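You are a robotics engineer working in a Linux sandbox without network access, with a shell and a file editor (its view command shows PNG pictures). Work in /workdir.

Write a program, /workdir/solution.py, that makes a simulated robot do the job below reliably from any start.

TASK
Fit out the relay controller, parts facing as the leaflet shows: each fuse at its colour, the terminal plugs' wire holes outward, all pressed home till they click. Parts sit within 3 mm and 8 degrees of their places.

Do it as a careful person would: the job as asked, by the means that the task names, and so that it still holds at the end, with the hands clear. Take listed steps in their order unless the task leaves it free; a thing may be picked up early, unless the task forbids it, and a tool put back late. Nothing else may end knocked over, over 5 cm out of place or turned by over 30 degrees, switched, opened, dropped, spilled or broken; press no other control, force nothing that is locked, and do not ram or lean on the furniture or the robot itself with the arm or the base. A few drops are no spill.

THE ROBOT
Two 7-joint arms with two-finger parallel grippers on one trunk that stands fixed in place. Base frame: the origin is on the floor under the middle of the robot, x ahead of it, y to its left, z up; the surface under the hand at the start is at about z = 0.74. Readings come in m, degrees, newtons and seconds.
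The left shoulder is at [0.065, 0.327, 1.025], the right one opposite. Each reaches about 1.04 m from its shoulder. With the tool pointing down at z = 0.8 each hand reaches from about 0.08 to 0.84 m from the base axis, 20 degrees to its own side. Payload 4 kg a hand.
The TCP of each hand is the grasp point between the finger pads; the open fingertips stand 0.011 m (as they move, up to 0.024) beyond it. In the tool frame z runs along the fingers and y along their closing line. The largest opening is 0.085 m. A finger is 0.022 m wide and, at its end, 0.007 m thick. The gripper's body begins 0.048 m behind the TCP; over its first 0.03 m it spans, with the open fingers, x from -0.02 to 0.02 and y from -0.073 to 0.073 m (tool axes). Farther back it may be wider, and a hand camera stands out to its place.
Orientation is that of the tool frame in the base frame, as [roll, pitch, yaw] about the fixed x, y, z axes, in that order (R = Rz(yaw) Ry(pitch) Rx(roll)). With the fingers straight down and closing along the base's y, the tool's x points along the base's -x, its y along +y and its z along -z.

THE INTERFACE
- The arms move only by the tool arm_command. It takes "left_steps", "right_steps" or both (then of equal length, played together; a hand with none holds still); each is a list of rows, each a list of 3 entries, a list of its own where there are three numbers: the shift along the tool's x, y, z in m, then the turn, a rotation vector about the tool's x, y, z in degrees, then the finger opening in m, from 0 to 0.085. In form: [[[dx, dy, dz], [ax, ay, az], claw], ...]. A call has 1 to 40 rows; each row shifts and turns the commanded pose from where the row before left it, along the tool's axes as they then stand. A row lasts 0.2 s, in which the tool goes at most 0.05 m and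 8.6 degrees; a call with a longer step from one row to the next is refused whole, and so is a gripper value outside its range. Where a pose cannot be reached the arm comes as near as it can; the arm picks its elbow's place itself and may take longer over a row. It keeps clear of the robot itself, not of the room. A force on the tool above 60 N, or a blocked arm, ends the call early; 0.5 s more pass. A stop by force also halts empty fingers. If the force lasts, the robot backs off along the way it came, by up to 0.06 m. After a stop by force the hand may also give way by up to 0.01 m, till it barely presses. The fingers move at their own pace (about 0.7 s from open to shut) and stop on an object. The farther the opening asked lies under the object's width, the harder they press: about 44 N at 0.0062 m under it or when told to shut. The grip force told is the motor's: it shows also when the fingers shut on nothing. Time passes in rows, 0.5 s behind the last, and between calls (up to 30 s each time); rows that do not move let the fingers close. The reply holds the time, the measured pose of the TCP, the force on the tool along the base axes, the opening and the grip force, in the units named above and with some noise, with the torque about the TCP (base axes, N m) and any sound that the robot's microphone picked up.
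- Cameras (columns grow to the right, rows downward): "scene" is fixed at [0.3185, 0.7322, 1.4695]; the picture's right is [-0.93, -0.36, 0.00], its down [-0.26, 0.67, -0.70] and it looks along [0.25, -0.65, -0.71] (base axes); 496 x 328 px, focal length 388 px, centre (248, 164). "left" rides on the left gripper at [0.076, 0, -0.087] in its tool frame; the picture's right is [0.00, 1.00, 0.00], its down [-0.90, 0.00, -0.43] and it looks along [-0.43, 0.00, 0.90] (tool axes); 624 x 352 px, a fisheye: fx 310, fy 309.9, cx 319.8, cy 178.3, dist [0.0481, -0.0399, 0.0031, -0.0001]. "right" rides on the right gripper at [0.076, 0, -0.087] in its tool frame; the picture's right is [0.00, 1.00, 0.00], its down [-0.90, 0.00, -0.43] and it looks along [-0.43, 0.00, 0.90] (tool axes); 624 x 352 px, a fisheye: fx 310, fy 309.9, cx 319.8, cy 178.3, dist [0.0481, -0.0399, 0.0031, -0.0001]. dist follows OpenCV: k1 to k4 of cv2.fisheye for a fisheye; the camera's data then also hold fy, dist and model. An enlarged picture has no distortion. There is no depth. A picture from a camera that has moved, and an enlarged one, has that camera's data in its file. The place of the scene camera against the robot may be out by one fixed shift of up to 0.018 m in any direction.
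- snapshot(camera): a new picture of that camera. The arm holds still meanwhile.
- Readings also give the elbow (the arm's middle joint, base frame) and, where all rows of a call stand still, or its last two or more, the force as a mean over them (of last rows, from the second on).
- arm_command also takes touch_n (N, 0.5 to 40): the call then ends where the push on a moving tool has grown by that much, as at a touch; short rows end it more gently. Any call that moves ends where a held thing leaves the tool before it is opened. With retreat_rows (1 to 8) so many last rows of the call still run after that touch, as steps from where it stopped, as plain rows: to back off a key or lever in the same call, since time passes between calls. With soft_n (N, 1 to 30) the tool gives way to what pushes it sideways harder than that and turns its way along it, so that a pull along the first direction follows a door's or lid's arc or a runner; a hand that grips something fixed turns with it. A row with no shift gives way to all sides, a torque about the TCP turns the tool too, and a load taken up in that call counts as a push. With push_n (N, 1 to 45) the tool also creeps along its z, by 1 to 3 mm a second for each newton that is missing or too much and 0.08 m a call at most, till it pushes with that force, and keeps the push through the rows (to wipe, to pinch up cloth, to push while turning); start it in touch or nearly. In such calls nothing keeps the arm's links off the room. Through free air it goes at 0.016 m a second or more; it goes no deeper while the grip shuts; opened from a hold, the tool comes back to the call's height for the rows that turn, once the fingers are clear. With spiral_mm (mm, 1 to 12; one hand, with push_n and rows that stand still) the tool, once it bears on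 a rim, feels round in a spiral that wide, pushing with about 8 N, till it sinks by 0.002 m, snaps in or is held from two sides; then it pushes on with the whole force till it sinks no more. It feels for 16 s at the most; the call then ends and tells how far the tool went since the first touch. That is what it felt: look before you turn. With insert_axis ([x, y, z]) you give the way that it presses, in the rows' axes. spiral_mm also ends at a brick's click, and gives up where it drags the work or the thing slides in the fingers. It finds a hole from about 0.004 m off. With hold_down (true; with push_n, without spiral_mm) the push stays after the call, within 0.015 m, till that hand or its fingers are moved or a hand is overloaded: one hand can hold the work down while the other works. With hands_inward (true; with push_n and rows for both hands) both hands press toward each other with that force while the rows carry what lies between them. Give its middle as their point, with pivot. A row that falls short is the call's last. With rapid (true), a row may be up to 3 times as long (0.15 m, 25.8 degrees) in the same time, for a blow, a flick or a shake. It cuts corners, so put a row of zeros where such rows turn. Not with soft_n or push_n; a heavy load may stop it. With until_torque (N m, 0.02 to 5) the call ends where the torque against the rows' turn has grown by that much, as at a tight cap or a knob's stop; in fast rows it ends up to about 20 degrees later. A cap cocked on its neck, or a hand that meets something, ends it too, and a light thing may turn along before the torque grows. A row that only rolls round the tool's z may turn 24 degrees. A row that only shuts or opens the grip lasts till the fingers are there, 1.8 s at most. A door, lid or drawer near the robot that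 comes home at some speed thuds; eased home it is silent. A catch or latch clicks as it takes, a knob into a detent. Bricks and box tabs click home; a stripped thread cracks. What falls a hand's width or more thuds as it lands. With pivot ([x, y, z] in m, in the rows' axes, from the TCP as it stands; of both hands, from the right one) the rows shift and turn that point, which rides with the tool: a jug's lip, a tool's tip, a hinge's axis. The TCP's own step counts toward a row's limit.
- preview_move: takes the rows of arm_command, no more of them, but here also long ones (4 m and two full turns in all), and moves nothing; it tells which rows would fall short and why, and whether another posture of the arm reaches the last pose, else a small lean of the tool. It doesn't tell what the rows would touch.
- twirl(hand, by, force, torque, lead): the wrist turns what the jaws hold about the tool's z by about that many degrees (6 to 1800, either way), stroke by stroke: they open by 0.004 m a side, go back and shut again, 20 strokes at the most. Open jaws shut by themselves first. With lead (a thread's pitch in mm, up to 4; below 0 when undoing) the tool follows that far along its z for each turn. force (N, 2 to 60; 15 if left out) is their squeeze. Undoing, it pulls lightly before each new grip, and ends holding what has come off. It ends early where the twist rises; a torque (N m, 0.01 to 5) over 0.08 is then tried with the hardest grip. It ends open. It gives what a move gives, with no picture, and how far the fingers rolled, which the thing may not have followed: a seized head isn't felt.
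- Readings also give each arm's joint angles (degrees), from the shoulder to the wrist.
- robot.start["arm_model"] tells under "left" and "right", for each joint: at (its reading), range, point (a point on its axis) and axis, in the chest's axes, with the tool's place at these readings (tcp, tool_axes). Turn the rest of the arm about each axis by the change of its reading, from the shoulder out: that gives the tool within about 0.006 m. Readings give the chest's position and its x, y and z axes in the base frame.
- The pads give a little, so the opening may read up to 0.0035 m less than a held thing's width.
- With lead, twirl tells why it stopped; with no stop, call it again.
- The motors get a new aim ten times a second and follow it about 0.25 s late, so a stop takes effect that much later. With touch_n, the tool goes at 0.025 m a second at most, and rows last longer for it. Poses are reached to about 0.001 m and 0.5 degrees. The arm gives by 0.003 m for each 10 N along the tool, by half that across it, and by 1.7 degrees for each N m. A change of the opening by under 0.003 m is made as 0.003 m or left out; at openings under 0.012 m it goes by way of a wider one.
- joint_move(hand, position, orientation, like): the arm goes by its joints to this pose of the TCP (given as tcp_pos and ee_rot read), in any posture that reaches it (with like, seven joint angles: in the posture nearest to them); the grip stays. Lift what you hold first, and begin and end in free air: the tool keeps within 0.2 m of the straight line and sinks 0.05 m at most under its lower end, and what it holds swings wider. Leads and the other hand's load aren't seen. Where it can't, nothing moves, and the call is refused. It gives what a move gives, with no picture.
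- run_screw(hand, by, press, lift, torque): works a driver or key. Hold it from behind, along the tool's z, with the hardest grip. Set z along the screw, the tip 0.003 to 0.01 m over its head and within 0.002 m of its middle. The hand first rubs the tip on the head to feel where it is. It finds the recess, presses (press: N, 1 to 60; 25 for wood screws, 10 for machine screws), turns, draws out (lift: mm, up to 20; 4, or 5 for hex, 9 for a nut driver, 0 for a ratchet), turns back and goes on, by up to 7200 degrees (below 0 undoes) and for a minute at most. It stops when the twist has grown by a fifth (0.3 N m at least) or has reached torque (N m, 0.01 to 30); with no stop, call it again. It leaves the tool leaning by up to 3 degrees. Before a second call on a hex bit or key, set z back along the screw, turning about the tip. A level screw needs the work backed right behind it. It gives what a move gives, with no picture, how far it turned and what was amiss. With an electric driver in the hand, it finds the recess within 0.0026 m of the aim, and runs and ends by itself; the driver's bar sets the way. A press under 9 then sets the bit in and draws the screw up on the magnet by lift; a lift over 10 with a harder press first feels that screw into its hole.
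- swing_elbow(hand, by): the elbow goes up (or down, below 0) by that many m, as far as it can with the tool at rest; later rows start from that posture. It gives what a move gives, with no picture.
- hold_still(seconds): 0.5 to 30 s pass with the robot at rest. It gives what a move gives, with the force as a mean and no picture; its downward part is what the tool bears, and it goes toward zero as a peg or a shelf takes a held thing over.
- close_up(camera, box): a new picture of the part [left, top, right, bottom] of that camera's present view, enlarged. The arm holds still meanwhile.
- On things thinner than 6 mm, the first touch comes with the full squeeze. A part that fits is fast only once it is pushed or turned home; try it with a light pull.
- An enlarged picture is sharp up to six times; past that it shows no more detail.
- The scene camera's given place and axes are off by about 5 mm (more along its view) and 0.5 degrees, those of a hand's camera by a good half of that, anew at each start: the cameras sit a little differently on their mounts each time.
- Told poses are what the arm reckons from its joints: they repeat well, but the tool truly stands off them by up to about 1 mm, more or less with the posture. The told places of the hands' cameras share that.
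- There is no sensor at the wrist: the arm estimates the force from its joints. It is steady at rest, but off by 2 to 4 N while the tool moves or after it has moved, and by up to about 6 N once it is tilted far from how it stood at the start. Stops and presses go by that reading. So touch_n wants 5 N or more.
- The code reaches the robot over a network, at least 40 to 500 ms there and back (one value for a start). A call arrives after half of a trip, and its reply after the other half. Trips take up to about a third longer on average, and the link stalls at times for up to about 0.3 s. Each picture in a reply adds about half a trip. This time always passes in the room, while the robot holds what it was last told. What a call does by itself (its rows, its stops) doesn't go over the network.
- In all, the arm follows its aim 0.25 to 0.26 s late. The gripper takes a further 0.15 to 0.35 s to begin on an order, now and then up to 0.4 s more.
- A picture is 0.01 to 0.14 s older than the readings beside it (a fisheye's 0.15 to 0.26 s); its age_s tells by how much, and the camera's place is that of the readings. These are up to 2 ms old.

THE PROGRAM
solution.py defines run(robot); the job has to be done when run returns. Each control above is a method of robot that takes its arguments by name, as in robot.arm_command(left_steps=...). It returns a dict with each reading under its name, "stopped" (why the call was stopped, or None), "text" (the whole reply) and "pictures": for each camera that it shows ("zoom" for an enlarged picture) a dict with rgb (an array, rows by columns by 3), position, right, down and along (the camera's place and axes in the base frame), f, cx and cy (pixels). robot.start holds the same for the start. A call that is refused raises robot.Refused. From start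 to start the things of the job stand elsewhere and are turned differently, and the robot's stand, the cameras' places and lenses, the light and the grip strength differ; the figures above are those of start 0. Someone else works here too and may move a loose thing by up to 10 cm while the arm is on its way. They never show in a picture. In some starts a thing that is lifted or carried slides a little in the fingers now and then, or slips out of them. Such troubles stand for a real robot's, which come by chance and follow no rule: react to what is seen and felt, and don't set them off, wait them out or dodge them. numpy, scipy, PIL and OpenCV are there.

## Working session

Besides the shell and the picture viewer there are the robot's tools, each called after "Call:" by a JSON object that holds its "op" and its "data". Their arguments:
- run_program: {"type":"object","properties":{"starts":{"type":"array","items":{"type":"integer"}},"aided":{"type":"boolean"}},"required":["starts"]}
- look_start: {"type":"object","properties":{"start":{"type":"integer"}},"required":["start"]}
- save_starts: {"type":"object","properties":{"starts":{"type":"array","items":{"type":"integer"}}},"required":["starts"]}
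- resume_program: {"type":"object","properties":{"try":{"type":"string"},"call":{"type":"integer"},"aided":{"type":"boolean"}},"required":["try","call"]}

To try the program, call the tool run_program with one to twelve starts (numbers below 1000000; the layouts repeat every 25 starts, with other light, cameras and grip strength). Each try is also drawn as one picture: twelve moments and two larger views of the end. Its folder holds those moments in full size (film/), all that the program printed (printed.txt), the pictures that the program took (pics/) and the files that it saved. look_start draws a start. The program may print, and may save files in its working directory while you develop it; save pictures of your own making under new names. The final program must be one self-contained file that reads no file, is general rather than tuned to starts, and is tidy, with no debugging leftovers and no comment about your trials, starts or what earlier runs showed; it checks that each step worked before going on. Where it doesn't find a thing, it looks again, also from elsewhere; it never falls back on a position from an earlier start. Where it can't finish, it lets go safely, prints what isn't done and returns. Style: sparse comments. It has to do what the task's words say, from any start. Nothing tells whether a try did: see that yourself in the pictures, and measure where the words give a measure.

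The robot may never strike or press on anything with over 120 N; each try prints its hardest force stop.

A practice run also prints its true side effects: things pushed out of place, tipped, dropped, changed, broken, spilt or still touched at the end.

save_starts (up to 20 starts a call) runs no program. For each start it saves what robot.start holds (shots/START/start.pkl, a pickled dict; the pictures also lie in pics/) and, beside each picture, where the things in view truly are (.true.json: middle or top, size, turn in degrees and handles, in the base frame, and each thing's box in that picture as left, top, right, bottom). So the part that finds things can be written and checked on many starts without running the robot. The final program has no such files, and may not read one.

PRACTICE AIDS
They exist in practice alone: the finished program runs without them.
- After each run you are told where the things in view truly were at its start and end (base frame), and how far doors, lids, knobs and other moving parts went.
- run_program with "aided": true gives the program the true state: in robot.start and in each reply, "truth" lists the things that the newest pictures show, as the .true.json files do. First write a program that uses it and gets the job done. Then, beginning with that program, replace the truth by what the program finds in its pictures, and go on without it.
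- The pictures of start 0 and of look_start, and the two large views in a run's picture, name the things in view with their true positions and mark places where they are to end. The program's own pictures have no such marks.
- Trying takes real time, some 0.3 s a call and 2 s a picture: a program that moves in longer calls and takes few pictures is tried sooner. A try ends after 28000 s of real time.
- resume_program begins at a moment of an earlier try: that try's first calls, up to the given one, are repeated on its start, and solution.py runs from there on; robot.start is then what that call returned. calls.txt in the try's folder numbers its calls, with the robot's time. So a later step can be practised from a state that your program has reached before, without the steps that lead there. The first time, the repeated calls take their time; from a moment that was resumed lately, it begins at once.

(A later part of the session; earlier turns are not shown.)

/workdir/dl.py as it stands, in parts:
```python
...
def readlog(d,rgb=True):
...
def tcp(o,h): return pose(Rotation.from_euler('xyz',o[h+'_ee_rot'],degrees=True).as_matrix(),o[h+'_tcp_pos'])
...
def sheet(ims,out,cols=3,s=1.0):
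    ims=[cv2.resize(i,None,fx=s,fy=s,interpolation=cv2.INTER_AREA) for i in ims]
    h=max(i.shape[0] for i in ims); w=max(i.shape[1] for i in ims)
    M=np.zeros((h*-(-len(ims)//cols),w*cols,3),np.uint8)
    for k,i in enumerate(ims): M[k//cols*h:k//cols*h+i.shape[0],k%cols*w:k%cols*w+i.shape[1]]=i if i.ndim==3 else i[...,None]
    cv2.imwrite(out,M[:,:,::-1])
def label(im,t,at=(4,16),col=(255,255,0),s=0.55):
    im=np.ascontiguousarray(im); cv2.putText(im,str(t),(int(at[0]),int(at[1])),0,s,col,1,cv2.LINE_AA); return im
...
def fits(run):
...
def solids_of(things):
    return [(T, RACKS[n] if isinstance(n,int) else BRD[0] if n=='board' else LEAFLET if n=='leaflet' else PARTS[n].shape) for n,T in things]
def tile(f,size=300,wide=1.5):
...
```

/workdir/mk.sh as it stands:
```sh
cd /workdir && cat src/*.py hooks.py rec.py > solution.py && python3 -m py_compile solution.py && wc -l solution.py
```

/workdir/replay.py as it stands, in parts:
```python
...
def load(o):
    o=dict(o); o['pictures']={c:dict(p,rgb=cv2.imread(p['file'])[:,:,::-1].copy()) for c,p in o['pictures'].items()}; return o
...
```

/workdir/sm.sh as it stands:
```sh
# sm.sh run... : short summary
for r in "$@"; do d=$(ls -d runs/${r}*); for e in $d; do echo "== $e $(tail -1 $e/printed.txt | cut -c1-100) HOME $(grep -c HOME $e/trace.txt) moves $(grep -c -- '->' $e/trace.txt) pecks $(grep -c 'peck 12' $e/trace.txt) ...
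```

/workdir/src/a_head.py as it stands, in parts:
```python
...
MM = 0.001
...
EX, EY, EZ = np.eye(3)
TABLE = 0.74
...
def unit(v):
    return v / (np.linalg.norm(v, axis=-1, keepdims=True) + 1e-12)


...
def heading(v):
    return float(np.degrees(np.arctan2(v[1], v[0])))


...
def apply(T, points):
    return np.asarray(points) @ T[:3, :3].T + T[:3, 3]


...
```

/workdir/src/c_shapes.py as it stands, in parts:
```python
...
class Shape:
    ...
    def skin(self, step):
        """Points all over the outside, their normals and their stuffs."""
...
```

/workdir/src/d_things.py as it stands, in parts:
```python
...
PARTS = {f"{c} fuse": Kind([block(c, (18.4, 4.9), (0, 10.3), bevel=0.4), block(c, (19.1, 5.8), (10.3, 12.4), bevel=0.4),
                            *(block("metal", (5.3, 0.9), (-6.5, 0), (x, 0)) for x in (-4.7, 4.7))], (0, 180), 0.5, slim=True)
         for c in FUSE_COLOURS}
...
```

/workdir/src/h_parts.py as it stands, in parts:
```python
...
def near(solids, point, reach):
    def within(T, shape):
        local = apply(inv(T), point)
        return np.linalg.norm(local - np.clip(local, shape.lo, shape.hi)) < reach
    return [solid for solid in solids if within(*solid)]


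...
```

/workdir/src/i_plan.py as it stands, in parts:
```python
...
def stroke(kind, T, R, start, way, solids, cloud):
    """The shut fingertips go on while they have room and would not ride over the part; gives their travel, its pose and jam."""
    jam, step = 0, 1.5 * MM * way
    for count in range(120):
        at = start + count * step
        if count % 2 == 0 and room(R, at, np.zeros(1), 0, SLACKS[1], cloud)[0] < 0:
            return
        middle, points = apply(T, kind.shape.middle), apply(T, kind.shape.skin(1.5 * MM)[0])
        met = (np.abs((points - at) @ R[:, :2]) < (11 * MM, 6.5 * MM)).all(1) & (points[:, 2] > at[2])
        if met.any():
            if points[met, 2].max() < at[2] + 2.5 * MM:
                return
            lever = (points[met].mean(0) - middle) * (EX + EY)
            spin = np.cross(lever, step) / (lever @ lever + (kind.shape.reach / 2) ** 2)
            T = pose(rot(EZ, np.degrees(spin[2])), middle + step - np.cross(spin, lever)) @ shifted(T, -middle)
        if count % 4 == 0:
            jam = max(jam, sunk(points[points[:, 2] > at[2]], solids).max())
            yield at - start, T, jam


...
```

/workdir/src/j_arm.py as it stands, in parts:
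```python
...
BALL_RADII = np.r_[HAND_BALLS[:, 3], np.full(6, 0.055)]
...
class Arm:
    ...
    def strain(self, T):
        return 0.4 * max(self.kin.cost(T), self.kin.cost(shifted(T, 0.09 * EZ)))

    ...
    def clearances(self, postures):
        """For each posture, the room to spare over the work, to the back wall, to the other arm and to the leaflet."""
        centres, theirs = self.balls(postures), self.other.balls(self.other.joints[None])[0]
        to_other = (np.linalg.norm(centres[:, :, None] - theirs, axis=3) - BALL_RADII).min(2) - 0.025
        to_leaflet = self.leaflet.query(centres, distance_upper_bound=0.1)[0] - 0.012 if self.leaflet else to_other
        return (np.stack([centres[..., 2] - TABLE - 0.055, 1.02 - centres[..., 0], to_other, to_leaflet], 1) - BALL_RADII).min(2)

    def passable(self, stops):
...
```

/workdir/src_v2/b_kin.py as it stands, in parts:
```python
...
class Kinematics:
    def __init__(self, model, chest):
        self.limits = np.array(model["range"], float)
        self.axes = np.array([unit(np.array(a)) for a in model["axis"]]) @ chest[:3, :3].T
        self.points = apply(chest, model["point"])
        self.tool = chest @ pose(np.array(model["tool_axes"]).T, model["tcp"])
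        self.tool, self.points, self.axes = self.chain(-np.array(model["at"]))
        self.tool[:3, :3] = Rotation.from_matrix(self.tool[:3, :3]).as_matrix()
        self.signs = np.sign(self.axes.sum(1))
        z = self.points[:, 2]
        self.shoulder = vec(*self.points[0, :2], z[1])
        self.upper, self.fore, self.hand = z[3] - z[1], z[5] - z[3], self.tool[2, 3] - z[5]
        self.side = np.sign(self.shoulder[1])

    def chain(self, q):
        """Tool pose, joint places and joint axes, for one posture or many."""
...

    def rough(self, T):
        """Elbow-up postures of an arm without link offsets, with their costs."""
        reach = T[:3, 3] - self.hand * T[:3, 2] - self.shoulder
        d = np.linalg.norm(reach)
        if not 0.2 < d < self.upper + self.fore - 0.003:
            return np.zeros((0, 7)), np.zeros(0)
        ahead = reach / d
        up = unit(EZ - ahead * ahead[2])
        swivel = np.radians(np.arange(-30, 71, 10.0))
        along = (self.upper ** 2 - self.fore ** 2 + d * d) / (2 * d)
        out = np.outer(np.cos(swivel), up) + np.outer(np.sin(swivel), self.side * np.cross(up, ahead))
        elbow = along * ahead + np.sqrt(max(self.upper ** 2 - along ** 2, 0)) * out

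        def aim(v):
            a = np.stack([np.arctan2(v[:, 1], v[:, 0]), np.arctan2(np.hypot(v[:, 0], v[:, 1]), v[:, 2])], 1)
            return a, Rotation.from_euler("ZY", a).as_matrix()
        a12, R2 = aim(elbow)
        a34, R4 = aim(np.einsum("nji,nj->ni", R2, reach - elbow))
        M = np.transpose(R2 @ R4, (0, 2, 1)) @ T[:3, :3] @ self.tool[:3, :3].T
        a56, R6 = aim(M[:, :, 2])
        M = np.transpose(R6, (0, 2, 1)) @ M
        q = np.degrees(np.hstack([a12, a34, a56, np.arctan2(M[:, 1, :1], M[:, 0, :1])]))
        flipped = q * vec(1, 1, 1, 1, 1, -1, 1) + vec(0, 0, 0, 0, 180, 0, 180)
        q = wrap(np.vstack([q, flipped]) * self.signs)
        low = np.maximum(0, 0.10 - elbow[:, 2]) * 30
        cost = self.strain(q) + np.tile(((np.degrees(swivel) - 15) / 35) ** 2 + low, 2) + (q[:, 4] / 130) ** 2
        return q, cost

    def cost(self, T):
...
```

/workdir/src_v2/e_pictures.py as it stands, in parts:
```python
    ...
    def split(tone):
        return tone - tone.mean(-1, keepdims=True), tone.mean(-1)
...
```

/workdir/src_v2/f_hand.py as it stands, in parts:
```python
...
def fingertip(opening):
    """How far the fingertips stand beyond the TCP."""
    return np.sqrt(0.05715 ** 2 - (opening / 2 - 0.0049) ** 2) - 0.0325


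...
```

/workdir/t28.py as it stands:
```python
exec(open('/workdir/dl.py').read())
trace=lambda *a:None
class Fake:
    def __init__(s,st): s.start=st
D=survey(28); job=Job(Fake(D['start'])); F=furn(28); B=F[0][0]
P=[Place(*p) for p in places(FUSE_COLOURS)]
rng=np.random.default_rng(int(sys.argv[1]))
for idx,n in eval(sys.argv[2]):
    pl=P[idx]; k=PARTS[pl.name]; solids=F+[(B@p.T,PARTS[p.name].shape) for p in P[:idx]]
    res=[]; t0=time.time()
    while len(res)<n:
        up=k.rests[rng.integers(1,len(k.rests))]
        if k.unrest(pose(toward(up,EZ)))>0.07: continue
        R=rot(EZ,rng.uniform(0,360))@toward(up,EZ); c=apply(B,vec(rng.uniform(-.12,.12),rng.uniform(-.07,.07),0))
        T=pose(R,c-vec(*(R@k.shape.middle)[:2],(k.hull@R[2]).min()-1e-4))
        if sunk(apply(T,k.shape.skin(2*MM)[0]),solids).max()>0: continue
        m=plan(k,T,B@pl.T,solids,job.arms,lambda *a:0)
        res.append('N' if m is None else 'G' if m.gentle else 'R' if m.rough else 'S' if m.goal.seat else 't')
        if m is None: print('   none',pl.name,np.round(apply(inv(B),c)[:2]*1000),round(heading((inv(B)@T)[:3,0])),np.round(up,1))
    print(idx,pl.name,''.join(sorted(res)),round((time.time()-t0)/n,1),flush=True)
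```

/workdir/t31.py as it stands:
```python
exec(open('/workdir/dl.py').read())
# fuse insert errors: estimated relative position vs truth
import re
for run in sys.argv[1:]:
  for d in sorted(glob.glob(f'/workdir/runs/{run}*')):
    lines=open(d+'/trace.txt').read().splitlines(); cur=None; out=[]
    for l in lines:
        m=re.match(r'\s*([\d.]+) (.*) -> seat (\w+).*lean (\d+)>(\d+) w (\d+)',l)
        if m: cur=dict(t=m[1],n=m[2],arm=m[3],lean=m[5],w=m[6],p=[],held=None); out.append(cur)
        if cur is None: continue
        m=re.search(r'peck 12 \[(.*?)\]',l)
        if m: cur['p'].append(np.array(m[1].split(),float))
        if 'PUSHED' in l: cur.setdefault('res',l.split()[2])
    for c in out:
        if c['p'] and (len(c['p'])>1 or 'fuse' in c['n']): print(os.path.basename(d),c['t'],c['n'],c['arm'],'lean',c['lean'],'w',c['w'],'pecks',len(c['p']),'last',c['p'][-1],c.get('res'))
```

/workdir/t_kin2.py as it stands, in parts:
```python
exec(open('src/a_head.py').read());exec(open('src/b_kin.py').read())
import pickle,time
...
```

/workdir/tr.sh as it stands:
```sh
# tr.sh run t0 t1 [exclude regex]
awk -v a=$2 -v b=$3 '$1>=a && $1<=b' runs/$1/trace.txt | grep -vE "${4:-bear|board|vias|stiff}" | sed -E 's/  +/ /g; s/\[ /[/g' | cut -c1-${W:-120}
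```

```bash
cd /workdir && python3 - <<'E'
import re
p='src/b_kin.py'; s=open(p).read()
s=s.replace('''        self.side = np.sign(self.shoulder[1])
''','''        self.side = np.sign(self.shoulder[1])
        self.posts = apply(chest, [(-0.1, 0, 0), (0.06, -0.33 * self.side, 0)])[:, :2]
''')
s=s.replace('''    def rough(self, T):''','''    def leeway(self, points):
        """Room between points of the arm and the trunk or the other arm's shoulder."""
        return np.linalg.norm(points[..., None, :2] - self.posts, axis=-1).min(-1) - 0.13

    def rough(self, T):''')
s=s.replace('''        low = np.maximum(0, 0.10 - elbow[:, 2]) * 30
        cost = self.strain(q) + np.tile(((np.degrees(swivel) - 15) / 35) ** 2 + low, 2) + (q[:, 4] / 130) ** 2
        return q, cost
''','''        leeway = self.leeway(self.shoulder + np.linspace(elbow, reach, 4)).min(0)
        cost = np.where(leeway > 0, 6 * np.maximum(0, 1 - leeway / 0.05) ** 2, np.inf)
        cost += ((np.degrees(swivel) - 15) / 35) ** 2 + np.maximum(0, 0.10 - elbow[:, 2]) * 30
        return q, self.strain(q) + np.tile(cost, 2) + (q[:, 4] / 130) ** 2
''')
open(p,'w').write(s)
p='src/j_arm.py'; s=open(p).read()
s=s.replace('''to the back wall, to the other arm and to the leaflet."""''','''to the back wall, the other arm, the leaflet and the trunk."""''')
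s=s.replace('''        return (np.stack([centres[..., 2] - TABLE - 0.055, 1.02 - centres[..., 0], to_other, to_leaflet], 1) - BALL_RADII).min(2)
''','''        rooms = centres[..., 2] - TABLE - 0.055, 1.02 - centres[..., 0], to_other, to_leaflet, self.kin.leeway(centres) + 0.055
        return (np.stack(rooms, 1) - BALL_RADII).min(2)
''')
open(p,'w').write(s)
E
grep -n "chest position" -r start0/*.txt 2>/dev/null | head -2; python3 - <<'E'
import pickle,numpy as np,glob
for f in sorted(glob.glob('/workdir/shots/*/start.pkl'))[:8]:
    s=pickle.load(open(f,'rb')); print(f.split('/')[3],s['chest position'],s['chest axes'][0],s['arm_model']['left']['point'][0])
E
bash mk.sh
```

```text
0 [-0.0001, 0.0002, 1.0248] [1.0, 0.0, 0.0] [0.06, 0.33, -0.1284]
1 [-0.0, 0.0002, 1.0247] [1.0, -0.0002, 0.0] [0.06, 0.33, -0.1284]
10 [-0.0, -0.0, 1.0248] [1.0, 0.0, 0.0] [0.06, 0.33, -0.1284]
11 [0.0001, 0.0, 1.0246] [1.0, -0.0002, 0.0] [0.06, 0.33, -0.1284]
12 [0.0, 0.0, 1.0247] [1.0, -0.0002, 0.0] [0.06, 0.33, -0.1284]
13 [0.0001, -0.0001, 1.025] [1.0, -0.0002, 0.0] [0.06, 0.33, -0.1284]
14 [0.0001, 0.0001, 1.0248] [1.0, -0.0002, 0.0] [0.06, 0.33, -0.1284]
15 [-0.0001, -0.0, 1.0248] [1.0, -0.0002, 0.0] [0.06, 0.33, -0.1284]
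2229 solution.py
```

Call:
{"op": "run_program", "data": {"starts": [9,11,12,13], "aided": true}}

```text
start 9: the program ran to its end; ended at 1665 s after 847 calls; force stops 0; side effects: none; picture: runs/042_start9/film.png
truly, at the start (base frame, m): red fuse middle [0.551, 0.235, 0.742], turned -164.0 degrees; blue fuse middle [0.495, 0.425, 0.742], turned -57.0 degrees; yellow fuse middle [0.612, 0.189, 0.742], turned 131.0 degrees; green fuse middle [0.613, 0.26, 0.742], turned 117.0 degrees; green terminal plug middle [0.372, 0.317, 0.746], turned -146.0 degrees; green terminal plug middle [0.455, 0.3, 0.746], turned 18.0 degrees; green terminal plug middle [0.448, 0.224, 0.746], turned 17.0 degrees; green terminal plug middle [0.423, 0.066, 0.746], turned -2.0 degrees; blue display module middle [0.465, 0.065, 0.749], turned -72.0 degrees; purple control module middle [0.706, -0.132, 0.749], turned 7.0 degrees; red radio module middle [0.526, -0.231, 0.754], turned 60.0 degrees; white knob middle [0.67, -0.445, 0.748], turned 138.0 degrees; orange relay middle [0.665, 0.327, 0.765], turned -90.0 degrees; orange relay middle [0.771, 0.276, 0.75], turned -135.0 degrees; orange relay middle [0.714, 0.181, 0.75], turned 93.0 degrees; orange relay middle [0.68, 0.004, 0.75], turned 42.0 degrees
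truly, at the end (base frame, m): red fuse middle [0.55, 0.078, 0.764], turned -90.0 degrees; blue fuse middle [0.55, 0.037, 0.764], turned 90.0 degrees; yellow fuse middle [0.55, -0.004, 0.764], turned 90.0 degrees; green fuse middle [0.55, -0.045, 0.764], turned -90.0 degrees; green terminal plug middle [0.506, 0.078, 0.766], turned -91.0 degrees; green terminal plug middle [0.506, -0.045, 0.766], turned -90.0 degrees; green terminal plug middle [0.506, -0.004, 0.766], turned -90.0 degrees; green terminal plug middle [0.506, 0.037, 0.766], turned -90.0 degrees; blue display module middle [0.606, -0.106, 0.764], turned -90.0 degrees; purple control module middle [0.558, -0.106, 0.764], turned -90.0 degrees; red radio module middle [0.51, -0.088, 0.769], turned -90.0 degrees; white knob middle [0.51, -0.128, 0.77], turned -135.0 degrees; orange relay middle [0.598, 0.078, 0.775], turned -90.0 degrees; orange relay middle [0.598, -0.045, 0.775], turned -90.0 degrees; orange relay middle [0.598, -0.003, 0.775], turned 90.0 degrees; orange relay middle [0.598, 0.037, 0.775], turned -90.0 degrees
All parts are fitted.

start 11: the program ran to its end; ended at 1505 s after 800 calls; force stops 0; side effects: none; picture: runs/042_start11/film.png
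truly, at the start (base frame, m): red fuse middle [0.603, 0.135, 0.742], turned -37.0 degrees; blue fuse middle [0.63, 0.227, 0.754], turned -90.0 degrees; yellow fuse middle [0.659, 0.097, 0.742], turned 129.0 degrees; green fuse middle [0.63, 0.179, 0.754], turned -90.0 degrees; green terminal plug middle [0.474, 0.115, 0.746], turned 97.0 degrees; green terminal plug middle [0.586, 0.181, 0.746], turned 177.0 degrees; green terminal plug middle [0.555, 0.131, 0.756], turned -90.0 degrees; green terminal plug middle [0.465, 0.01, 0.746], turned 80.0 degrees; blue display module middle [0.436, -0.124, 0.749], turned -134.0 degrees; purple control module middle [0.749, -0.305, 0.749], turned 108.0 degrees; red radio module middle [0.734, -0.427, 0.754], turned -172.0 degrees; white knob middle [0.575, -0.297, 0.748], turned 4.0 degrees; orange relay middle [0.779, 0.216, 0.75], turned -128.0 degrees; orange relay middle [0.856, 0.132, 0.75], turned 109.0 degrees; orange relay middle [0.712, 0.119, 0.765], turned -91.0 degrees; orange relay middle [0.703, -0.004, 0.752], turned 0.0 degrees
truly, at the end (base frame, m): red fuse middle [0.6, -0.022, 0.764], turned 90.0 degrees; blue fuse middle [0.6, -0.063, 0.764], turned -90.0 degrees; yellow fuse middle [0.6, -0.104, 0.764], turned 90.0 degrees; green fuse middle [0.6, -0.145, 0.764], turned -90.0 degrees; green terminal plug middle [0.556, -0.104, 0.766], turned -90.0 degrees; green terminal plug middle [0.556, -0.145, 0.766], turned -90.0 degrees; green terminal plug middle [0.556, -0.022, 0.766], turned -91.0 degrees; green terminal plug middle [0.556, -0.063, 0.766], turned -90.0 degrees; blue display module middle [0.656, -0.206, 0.764], turned -90.0 degrees; purple control module middle [0.608, -0.206, 0.764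], turned -90.0 degrees; red radio module middle [0.56, -0.188, 0.769], turned -90.0 degrees; white knob middle [0.56, -0.228, 0.77], turned 22.0 degrees; orange relay middle [0.648, -0.103, 0.775], turned 90.0 degrees; orange relay middle [0.648, -0.145, 0.775], turned 90.0 degrees; orange relay middle [0.648, -0.022, 0.775], turned -90.0 degrees; orange relay middle [0.648, -0.063, 0.775], turned 90.0 degrees
All parts are fitted.

start 12: the program ran to its end; ended at 1291 s after 736 calls; force stops 0; side effects: none; picture: runs/042_start12/film.png
truly, at the start (base frame, m): red fuse middle [0.63, 0.181, 0.754], turned -90.0 degrees; blue fuse middle [0.783, 0.215, 0.742], turned -67.0 degrees; yellow fuse middle [0.658, 0.1, 0.742], turned -50.0 degrees; green fuse middle [0.63, 0.229, 0.754], turned -90.0 degrees; green terminal plug middle [0.51, 0.144, 0.756], turned -105.0 degrees; green terminal plug middle [0.532, 0.262, 0.746], turned 27.0 degrees; green terminal plug middle [0.57, 0.131, 0.746], turned 109.0 degrees; green terminal plug middle [0.57, 0.073, 0.749], turned -98.0 degrees; blue display module middle [0.612, -0.542, 0.749], turned -42.0 degrees; purple control module middle [0.542, -0.27, 0.749], turned 102.0 degrees; red radio module middle [0.701, -0.357, 0.754], turned 5.0 degrees; white knob middle [0.431, -0.35, 0.748], turned 50.0 degrees; orange relay middle [0.579, 0.325, 0.75], turned -80.0 degrees; orange relay middle [0.822, 0.151, 0.75], turned 140.0 degrees; orange relay middle [0.715, 0.181, 0.765], turned -90.0 degrees; orange relay middle [0.699, 0.085, 0.751], turned 77.0 degrees
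truly, at the end (base frame, m): red fuse middle [0.6, 0.028, 0.764], turned -90.0 degrees; blue fuse middle [0.6, -0.013, 0.764], turned 90.0 degrees; yellow fuse middle [0.6, -0.054, 0.764], turned 90.0 degrees; green fuse middle [0.6, -0.095, 0.764], turned 90.0 degrees; green terminal plug middle [0.556, 0.028, 0.766], turned -89.0 degrees; green terminal plug middle [0.556, -0.013, 0.766], turned -89.0 degrees; green terminal plug middle [0.556, -0.095, 0.766], turned -89.0 degrees; green terminal plug middle [0.556, -0.054, 0.766], turned -90.0 degrees; blue display module middle [0.656, -0.156, 0.764], turned -90.0 degrees; purple control module middle [0.608, -0.156, 0.764], turned -90.0 degrees; red radio module middle [0.56, -0.138, 0.769], turned -90.0 degrees; white knob middle [0.56, -0.178, 0.77], turned 144.0 degrees; orange relay middle [0.648, -0.012, 0.775], turned 90.0 degrees; orange relay middle [0.648, -0.095, 0.775], turned 90.0 degrees; orange relay middle [0.648, 0.028, 0.775], turned -90.0 degrees; orange relay middle [0.648, -0.054, 0.775], turned 90.0 degrees
All parts are fitted.

start 13: the program ran to its end; ended at 1628 s after 748 calls; force stops 0; side effects: none; picture: runs/042_start13/film.png
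truly, at the start (base frame, m): red fuse middle [0.58, 0.131, 0.754], turned -90.0 degrees; blue fuse middle [0.574, 0.306, 0.742], turned 114.0 degrees; yellow fuse middle [0.58, 0.083, 0.754], turned -90.0 degrees; green fuse middle [0.656, 0.118, 0.742], turned 119.0 degrees; green terminal plug middle [0.305, 0.128, 0.746], turned 75.0 degrees; green terminal plug middle [0.471, 0.103, 0.746], turned 64.0 degrees; green terminal plug middle [0.434, 0.022, 0.746], turned 71.0 degrees; green terminal plug middle [0.637, 0.076, 0.746], turned 27.0 degrees; blue display module middle [0.558, -0.584, 0.749], turned -125.0 degrees; purple control module middle [0.582, -0.304, 0.749], turned 10.0 degrees; red radio module middle [0.698, -0.223, 0.754], turned -79.0 degrees; white knob middle [0.337, -0.368, 0.748], turned 126.0 degrees; orange relay middle [0.73, 0.292, 0.75], turned 14.0 degrees; orange relay middle [0.736, 0.168, 0.765], turned -96.0 degrees; orange relay middle [0.731, 0.12, 0.765], turned -96.0 degrees; orange relay middle [0.726, 0.073, 0.765], turned -96.0 degrees
truly, at the end (base frame, m): red fuse middle [0.55, -0.022, 0.764], turned -90.0 degrees; blue fuse middle [0.55, -0.063, 0.764], turned -90.0 degrees; yellow fuse middle [0.55, -0.104, 0.764], turned -90.0 degrees; green fuse middle [0.55, -0.145, 0.764], turned 90.0 degrees; green terminal plug middle [0.506, -0.022, 0.766], turned -90.0 degrees; green terminal plug middle [0.506, -0.104, 0.766], turned -90.0 degrees; green terminal plug middle [0.506, -0.063, 0.766], turned -90.0 degrees; green terminal plug middle [0.506, -0.145, 0.766], turned -90.0 degrees; blue display module middle [0.606, -0.206, 0.764], turned -90.0 degrees; purple control module middle [0.558, -0.206, 0.764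], turned -90.0 degrees; red radio module middle [0.51, -0.188, 0.769], turned -90.0 degrees; white knob middle [0.51, -0.228, 0.77], turned 85.0 degrees; orange relay middle [0.598, -0.146, 0.775], turned -90.0 degrees; orange relay middle [0.598, -0.104, 0.775], turned -90.0 degrees; orange relay middle [0.598, -0.063, 0.775], turned -90.0 degrees; orange relay middle [0.598, -0.023, 0.775], turned -90.0 degrees
All parts are fitted.
```

```bash
cd /workdir; bash sm.sh 042; python3 t31.py 042 2>&1 | tail -12
```

```text
== runs/042_start11 All parts are fitted. HOME 16 moves 23 pecks 26 end 1497.5 
 126.5 TROUBLE Slipped the part left the fingers
 365.2  started 2.53 1.54
 812.8 TROUBLE Slipped the part left the fingers
1457.0 REFUSED joint_move it found no way there; nothing moved
== runs/042_start12 All parts are fitted. HOME 16 moves 22 pecks 18 end 1282.7 
 122.8  started 0.72 1.33
 147.3 TROUBLE Trouble the red fuse does not click
 184.5  other plan (0.019196593169236078, 98.56509371792357)
 762.9 REFUSED joint_move it found no way there; nothing moved
1194.2 REFUSED joint_move it found no way there; nothing moved
== runs/042_start13 All parts are fitted. HOME 16 moves 26 pecks 17 end 1604.7 
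 146.2 TROUBLE Trouble out of reach
 152.0 TROUBLE Trouble out of reach
 156.4 TROUBLE Trouble out of reach
 161.0 blue fuse -> shove left [-8.49 -8.49  0.  ] -3.99
 202.7  shoved [-8.65 -8.42  0.27] [-8.49 -8.49  0.  ] [0.1 0.3 0.6]
 542.0  started 1.99 1.05
 625.2 TROUBLE Slipped the part left the fingers
 638.1 gone plug [0.64 0.08 0.75] -1.0350295
== runs/042_start9 All parts are fitted. HOME 16 moves 31 pecks 17 end 1659.9 
  83.3 red fuse -> shove left [  0. -12.   0.] -3.74
 111.1  shoved [ -0.43 -12.03  -0.16] [  0. -12.   0.] [-0.4  0.   0.6]
 117.7 red fuse -> shove left [ -3.11 -11.59   0.  ] -1.99
 137.6  shoved [ -3.28 -11.04   0.07] [ -3.11 -11.59   0.  ] [ 1.1 -0.8  0.2]
 144.2 red fuse -> shove left [  0. -12.   0.] -0.12
 170.0  shoved [-1.000e-02 -1.252e+01  6.800e-01] [  0. -12.   0.] [0.2 0.  0.6]
 176.8 red fuse -> shove left [10.39 -6.    0.  ] 8.01
 207.9  shoved [10.35 -5.59 -0.21] [10.39 -6.    0.  ] [-1.1 -0.7 -1.5]
 214.5 red fuse -> shove left [  0. -54.   0.] -3.99
 242.6  shoved [ -2.88 -12.    -0.07] [ -3.11 -11.59   0.  ] [-0.2  0.2  1. ]
 248.9 red fuse -> shove left [  4.66 -17.39   0.  ] 2.01
 289.2  shoved [  3.4  -11.22   0.07] [  3.11 -11.59   0.  ] [ 0.4 -1.  -1.3]
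 295.9 red fuse -> shove left [  0. -42.   0.] -2.32
 336.1  shoved [ -3.23 -11.44  -0.21] [ -3.11 -11.59   0.  ] [ 0.4 -0.4  0.9]
 342.8 red fuse -> shove left [ -3.11 -11.59   0.  ] -3.89
 370.8  shoved [ -3.32 -11.7   -0.04] [ -3.11 -11.59   0.  ] [-1.   1.  -1.4]
 377.3 red fuse -> shove left [  4.66 -17.39   0.  ] 2.01
 414.1  shoved [  0.19 -30.18   0.09] [  0. -30.   0.] [0.6 0.5 0.1]
1434.1 TROUBLE Trouble the fingers did not close on the relay
1443.3 gone relay [0.71 0.18 0.75] -0.94745326
042_start12 247.9 blue fuse right lean 50 w 19 pecks 1 last [-0.02 -0.14 -1.69] 1
042_start12 375.8 yellow fuse right lean 20 w 19 pecks 1 last [-0.65  0.02 -1.68] 1
042_start12 448.9 green fuse left lean 0 w 6 pecks 1 last [-0.48  0.44 -1.1 ] 1
042_start13 67.8 red fuse right lean 0 w 6 pecks 1 last [-0.09  0.02 -1.44] 1
042_start13 286.9 blue fuse right lean 20 w 19 pecks 1 last [ 1.   -0.09 -2.59] 1
042_start13 362.1 yellow fuse right lean 0 w 6 pecks 1 last [-0.33 -0.45 -1.43] 1
042_start13 480.3 green fuse left lean 20 w 19 pecks 1 last [ 0.16  0.43 -2.5 ] 0
042_start13 659.9 plug left lean 20 w 21 pecks 2 last [-1.58 -0.03 -1.27] 1
042_start9 469.0 red fuse left lean 20 w 19 pecks 2 last [-0.04  0.34 -2.46] 1
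042_start9 545.7 blue fuse right lean 30 w 19 pecks 1 last [ 0.38  0.04 -2.71] 1
042_start9 616.0 yellow fuse left lean 50 w 19 pecks 1 last [ 0.94 -0.08 -2.19] 1
042_start9 725.9 green fuse right lean 20 w 19 pecks 1 last [ 0.81  0.4  -1.59] 1
```

View /workdir/runs/042_start9/film.png

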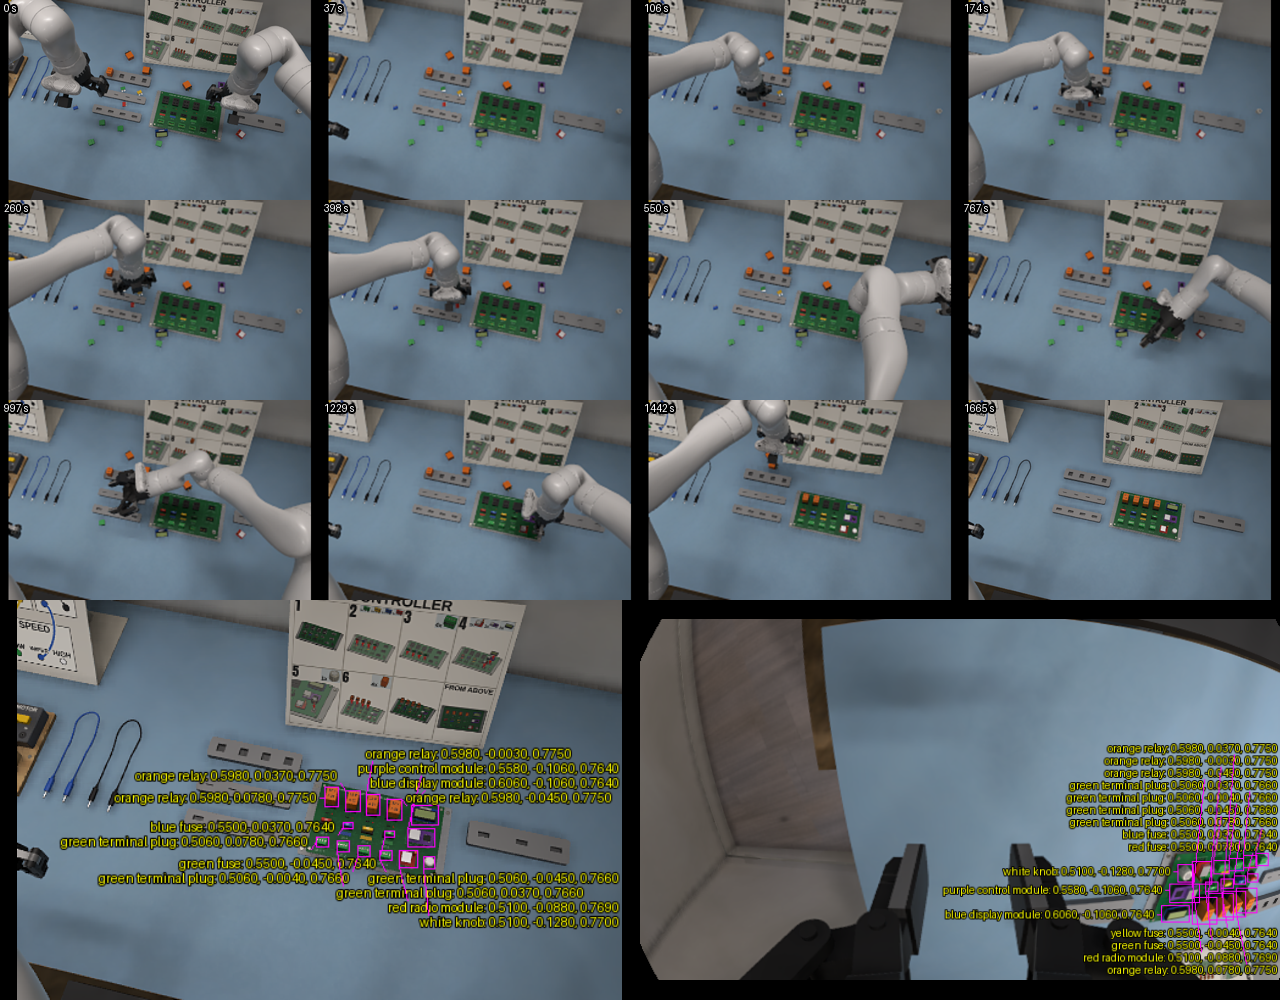

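```bash
cd /workdir && W=130 bash tr.sh runs/042_start9 70 470 'bear|peck' | head -70; cat t33.py
```

```text
exec(open('/workdir/dl.py').read())
ims=[]
for a in sys.argv[1:]:
    run,t=a.split(':'); F=fits(run); f=min([f for f in F if f['what'] in('held','locate','shown')],key=lambda f:abs(f['t']-float(t)))
    v=mkview(f.get('view') or f['views'][0]); k=PARTS[f['name']]; T=v.tool@f['new'] if f['what']=='held' else f['new']
    im=draw(v,k.shape,T); B=dict(f['things'])['board']; im=draw(v,BOARD,B,im=im,col=(0,255,255))
    ims+=[crop(v,v.rgb,apply(T,k.shape.middle)-0.01*EZ,0.035,500),crop(v,im,apply(T,k.shape.middle)-0.01*EZ,0.035,500)]
sheet(ims,'v/a.png',2 if len(ims)<5 else 4,1 if len(ims)<5 else 0.7)awk: fatal: cannot open file `runs/runs/042_start9/trace.txt' for reading: No such file or directory
```

```bash
cd /workdir && W=130 bash tr.sh 042_start9 70 470 'bear|peck' | head -70
```

```text
 83.3 red fuse -> shove left [0. -12. 0.] -3.74
 95.4 locate 1.62 2.11 0.05 err [0.2 1.2 0.6] tilt 88/87 yaw -165/-164.0
 100.6 locate 1.53 0.18 0.05 err [0.2 1. 0.6] tilt 88/87 yaw -165/-164.0
 111.1 shoved [-0.43 -12.03 -0.16] [0. -12. 0.] [-0.4 0. 0.6]
 116.0 locate 1.49 1.47 22.12 err [0.8 -0. 0.6] tilt 88/87 yaw 15/-165.0
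 117.7 red fuse -> shove left [-3.11 -11.59 0. ] -1.99
 123.0 locate 1.48 0.28 0.88 err [0.9 0.2 0.6] tilt 88/87 yaw -164/-165.0
 128.1 locate 1.55 0.05 0.8 err [1. 0.1 0.6] tilt 87/87 yaw -165/-165.0
 137.6 shoved [-3.28 -11.04 0.07] [-3.11 -11.59 0. ] [1.1 -0.8 0.2]
 142.6 locate 1.59 1.32 10.84 err [0.5 0.4 0.6] tilt 87/87 yaw -165/-164.0
 144.2 red fuse -> shove left [0. -12. 0.] -0.12
 155.3 locate 1.61 1.19 0.46 err [-0.1 -0.7 0.6] tilt 88/87 yaw 16/-164.0
 160.3 locate 1.52 0.22 0.37 err [0. -0.5 0.6] tilt 88/87 yaw -165/-164.0
 170.0 shoved [-1.000e-02 -1.252e+01 6.800e-01] [0. -12. 0.] [0.2 0. 0.6]
 174.9 locate 1.49 0.87 11.53 err [-0.1 -0. 0.6] tilt 88/87 yaw 15/-165.0
 176.8 red fuse -> shove left [10.39 -6. 0. ] 8.01
 192.4 locate 1.43 1.2 0.49 err [-0.1 1.2 0.6] tilt 87/87 yaw -166/-165.0
 197.9 locate 1.49 0.11 0.38 err [-0.1 1.3 0.5] tilt 87/87 yaw -165/-165.0
 207.9 shoved [10.35 -5.59 -0.21] [10.39 -6. 0. ] [-1.1 -0.7 -1.5]
 212.8 locate 1.5 8.69 3.76 err [0.1 1.4 0.6] tilt 88/87 yaw -162/-161.0
 214.5 red fuse -> shove left [0. -54. 0.] -3.99
 225.4 locate 1.63 0.88 0.51 err [1. 1.4 0.6] tilt 87/87 yaw -162/-161.0
 231.4 locate 1.44 0.53 0.17 err [1.1 0.8 0.6] tilt 88/87 yaw -162/-161.0
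 242.6 shoved [-2.88 -12. -0.07] [-3.11 -11.59 0. ] [-0.2 0.2 1. ]
 247.2 locate 1.6 1.7 12.33 err [1. -0. 0.6] tilt 87/87 yaw -167/-166.0
 248.9 red fuse -> shove left [4.66 -17.39 0. ] 2.01
 261.4 locate 1.7 0.63 0.56 err [0.8 0.6 0.6] tilt 88/87 yaw -167/-166.0
 272.8 locate 1.58 0.03 0.23 err [0.8 0.6 0.6] tilt 88/87 yaw 14/-166.0
 289.2 shoved [3.4 -11.22 0.07] [3.11 -11.59 0. ] [0.4 -1. -1.3]
 294.1 locate 1.39 6.15 21.62 err [1.5 0.8 2. ] tilt 94/87 yaw -160/-160.0
 295.9 red fuse -> shove left [0. -42. 0.] -2.32
 315.5 locate 1.53 2.28 6.18 err [0.6 -0.7 0.6] tilt 88/87 yaw 20/-160.0
 325.4 locate 1.45 0.18 0.08 err [0.5 -0.6 0.5] tilt 88/87 yaw -160/-160.0
 336.1 shoved [-3.23 -11.44 -0.21] [-3.11 -11.59 0. ] [0.4 -0.4 0.9]
 341.1 locate 1.47 1.71 13.67 err [0.4 -0.4 0.6] tilt 88/87 yaw 17/-163.0
 342.8 red fuse -> shove left [-3.11 -11.59 0. ] -3.89
 354.7 locate 1.6 1.39 1.01 err [1.6 0.2 0.6] tilt 87/87 yaw -164/-163.0
 360.3 locate 1.45 0.49 1.34 err [1.2 0.5 0.6] tilt 88/87 yaw -163/-163.0
 370.8 shoved [-3.32 -11.7 -0.04] [-3.11 -11.59 0. ] [-1. 1. -1.4]
 375.7 locate 1.61 2.2 11.79 err [1.3 0.1 0.6] tilt 87/87 yaw -168/-168.0
 377.3 red fuse -> shove left [4.66 -17.39 0. ] 2.01
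 389.0 locate 1.61 0.74 0.08 err [1. -0.6 0.6] tilt 87/87 yaw -168/-168.0
 399.4 locate 1.45 0.25 0.21 err [0.8 -0.7 0.6] tilt 87/87 yaw -168/-168.0
 414.1 shoved [0.19 -30.18 0.09] [0. -30. 0.] [0.6 0.5 0.1]
 419.0 locate 1.49 1.26 0.22 err [0.2 -0.6 0.6] tilt 88/87 yaw 0/-180.0
 420.8 red fuse -> table 87 left [0.55 0.15 0.74] tilt 88 lean 2>3 w 19 cost 13.6 
 438.1 locate 1.51 1.57 0.42 err [0.1 0.9 0.6] tilt 87/87 yaw 180/-180.0
 443.6 locate 1.52 0.33 0.1 err [0.1 0.6 0.6] tilt 88/87 yaw 180/-180.0
 453.8 gripped 18.4 of 19.1 [-0.15 0.36 0.5 ] [-0.3 0.5 0.3] 39.7
 459.9 held 1.56 [-0.04 -0.05 0.05] -0.0 err [-0.1 -0. -0.2] tilt 87/87 yaw 150/151.0
 464.9 down [-0.3 -0.27 -0.11]
 469.0 red fuse -> seat left [0.34 0.02 0.74] tilt 87 lean 67>20 w 19 cost 6.1 
```

```bash
cd /workdir && sed -n 60,90p dl.py; cat t30.py | head -40
```

```text
def fits(run):
    d=glob.glob('/workdir/runs/'+run)[0]; f=open(d+'/fits.pkl','rb'); F=[]
    files=[x for x in sorted(glob.glob(d+'/pics/*.png'),key=lambda x:int(os.path.basename(x).split('_')[0])) if not os.path.basename(x).startswith('000')]
    while True:
        try: F.append(pickle.load(f))
        except EOFError: return F
        F[-1]['run']=os.path.basename(d)
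        for v in F[-1].get('views') or [F[-1]['view']]:
            if 'file' not in v['pic']: v['pic']['file']=files[v['pic']['k']]
def mkview(vd):
    p=dict(vd['pic']); p['rgb']=cv2.imread(p['file'])[:,:,::-1].copy()
    a=vd['args']; v=View(p,a[0],a[1],a[2],float(a[3])); v.truth=vd['truth']; return v
BRD=[BOARD]
def solids_of(things):
    return [(T, RACKS[n] if isinstance(n,int) else BRD[0] if n=='board' else LEAFLET if n=='leaflet' else PARTS[n].shape) for n,T in things]
def tile(f,size=300,wide=1.5):
    v=mkview(f['view'] if 'view' in f else f['views'][0]); k=PARTS[f['name']]
    T=v.tool@(f['new'] if f['new'] is not None else f['held']) if f['what']=='held' else f['new']
    im=draw(v,k.shape,T,screens_of(near(solids_of(f['things']),T[:3,3],0.05)) if f['what']!='held' else (),r=9)
    if f['what']=='grasp':
        tool=T@f['tips']
        for s in (1,-1):
            P=apply(tool,np.array([(x,s*f['width']/2,z) for x,z in((-.011,-.02),(-.011,0),(.011,0),(.011,-.02))])); cv2.polylines(im,[v.project(P).round().astype(np.int32)],False,(0,255,255),1,cv2.LINE_AA)
    return label(crop(v,im,apply(T,k.shape.middle),k.shape.reach*wide,size),f"{f['run'][9:]} {f['what']} {f['t']:.0f}")
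def setboard(run):
    s=int(run.split('start')[1])%25; s=s+25 if s<24 else s
    BRD[0]=board_shape(read_labels(views(s)[0],furn(s)[0][0]))
exec(open('/workdir/t28.py').read().split('rng=')[0])
rng=np.random.default_rng(int(sys.argv[1])); idx=2
pl=P[idx]; k=PARTS[pl.name]; solids=F+[(B@p.T,PARTS[p.name].shape) for p in P[:idx]]; n=0; m0=0
S="";t00=time.time(); out=[]
while m0<60:
    R=rot(EZ,rng.uniform(0,360))@toward(k.rests[np.abs(k.rests[:,1]).argmax()],EZ); c=apply(B,vec(rng.uniform(-.115,.115),rng.uniform(-.07,.07),0))
    T=pose(R,c-vec(*(R@k.shape.middle)[:2],(k.hull@R[2]).min()-1e-4))
    if sunk(apply(T,k.shape.skin(2*MM)[0]),solids).max()>0: continue
    m=plan(k,T,B@pl.T,solids,job.arms,lambda *a:0); m0+=1
    S+="N" if m is None else "r" if m.rough else "t"
    if m is None: out.append(f"{np.round(apply(inv(B),c)[:2]*1000)}{round(heading((inv(B)@T)[:3,0]))%180}")
print(*out); print("".join(sorted(S)),(time.time()-t00)/m0)
```

```bash
cd /workdir && python3 - <<'E'
p='src/i_plan.py'; s=open(p).read()
old='''            lever = (points[met].mean(0) - middle) * (EX + EY)
            spin'''
new='''            levers = (points[met] - middle) * (EX + EY)
            ahead = levers @ R[:, 1] * np.sign(way @ R[:, 1])
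            lever = min(levers[ahead < ahead.min() + 0.4 * MM], key=lambda lever: abs(np.cross(lever, way)[2]))
            spin'''
assert old in s; s=s.replace(old,new); open(p,'w').write(s)
E
cat > t36.py <<'E'
from dl import *
run=sys.argv[1]; F=[f for f in fits(run) if f['what']=='locate']; L=readlog('runs/'+run,False)
last=None; sh=[]
for name,kw,o in L:
    if name=='arm_command' and kw.get('touch_n')==9:
        h='left' if 'left_steps' in kw else 'right'; sh.append((last['time'],tcp(last,h),tcp(o,h)))
    if isinstance(o,dict) and 'left_tcp_pos' in o: last=o
for t,A,B in sh:
    f0=[f for f in F if f['t']<t][-1]; f1=[f for f in F if f['t']>t][0]; k=PARTS[f0['name']]
    d=(B-A)[:3,3]*(1,1,0); solids=solids_of(f0['things']); T=f0['new']
    for shift,end,jam in stroke(k,T,A[:3,:3],apply(A,fingertip(0)*EZ),unit(d),solids,np.zeros((0,3))):
        if np.linalg.norm(shift)>np.linalg.norm(d)-3*MM: break
    print(f"{t:.0f} finger yaw {heading(A[:3,0])%180:.0f} shift",d[:2]/MM,'part yaw %.0f pred %.0f got %.0f'%tuple(heading(X[:3,0])%180 for X in(T,end,f1['new'])),'moved pred',(apply(end,k.shape.middle)-apply(T,k.shape.middle))[:2]/MM,'got',(apply(f1['new'],k.shape.middle)-apply(T,k.shape.middle))[:2]/MM)
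E
python3 t36.py 042_start9; python3 t36.py 042_start13
```

```text
110 finger yaw 15 shift [  0. -12.] part yaw 15 pred 17 got 15 moved pred [  0.32 -10.48] got [ 1.58 -9.06]
136 finger yaw 165 shift [ -3.  -11.4] part yaw 15 pred 26 got 15 moved pred [ 0.49 -3.66] got [ 0.58 -3.8 ]
169 finger yaw 15 shift [ -0.2 -12. ] part yaw 15 pred 15 got 15 moved pred [0. 0.] got [ 1.94 -9.56]
207 finger yaw 75 shift [10.1 -5.2] part yaw 15 pred 15 got 18 moved pred [0. 0.] got [ 0.25 -5.84]
241 finger yaw 165 shift [ -3.1 -11.8] part yaw 18 pred 20 got 13 moved pred [-1.49 -7.33] got [-0.15 -5.86]
288 finger yaw 30 shift [  3.3 -11.8] part yaw 14 pred 39 got 20 moved pred [ 5.51 -5.87] got [ 0.73 -8.77]
335 finger yaw 0 shift [ -3.  -11.6] part yaw 20 pred 32 got 17 moved pred [ 0.2  -6.84] got [-0.16 -6.81]
370 finger yaw 165 shift [ -3.3 -11.6] part yaw 17 pred 24 got 12 moved pred [-0.84 -7.25] got [ 0.14 -5.4 ]
412 finger yaw 0 shift [  0.3 -29.7] part yaw 12 pred 1 got 0 moved pred [ -1.77 -27.51] got [ -1.61 -25.99]
201 finger yaw 135 shift [-8.6 -7.9] part yaw 115 pred 103 got 111 moved pred [-4.83 -2.26] got [-4.91 -1.9 ]
```

```bash
cd /workdir && cat >> t36.py <<'E'
ims=[]
for t,A,B in sh:
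    f0=[f for f in F if f['t']<t][-1]; f1=[f for f in F if f['t']>t][0]; k=PARTS[f0['name']]; T=f0['new']; c=apply(T,k.shape.middle)
    im=np.full((300,300,3),255,np.uint8); px=lambda P:(150+5000*(np.asarray(P)-c)[...,[1,0]]*(-1,-1)).astype(np.int32)
    for S,sp in near(solids_of(f0['things']),c,0.04):
        for p in px(apply(S,sp.skin(MM)[0])): cv2.circle(im,tuple(p),0,(180,180,180))
    for X,col in((T,(255,0,0)),(f1['new'],(0,160,0))):
        for p in px(apply(X,k.shape.skin(MM)[0])): cv2.circle(im,tuple(p),0,col)
    for X in (A,B): cv2.polylines(im,[px(apply(X,np.array([(-11,-7,0),(11,-7,0),(11,7,0),(-11,7,0)])*MM))],True,(0,0,255))
    ims.append(label(im,f"{t:.0f} tip z {(apply(A,fingertip(0)*EZ)[2]-TABLE)/MM:.1f}",col=(0,0,0)))
sheet(ims,'v/a.png',3)
E
python3 t36.py 042_start9 >/dev/null
```

```text
(no output)
```

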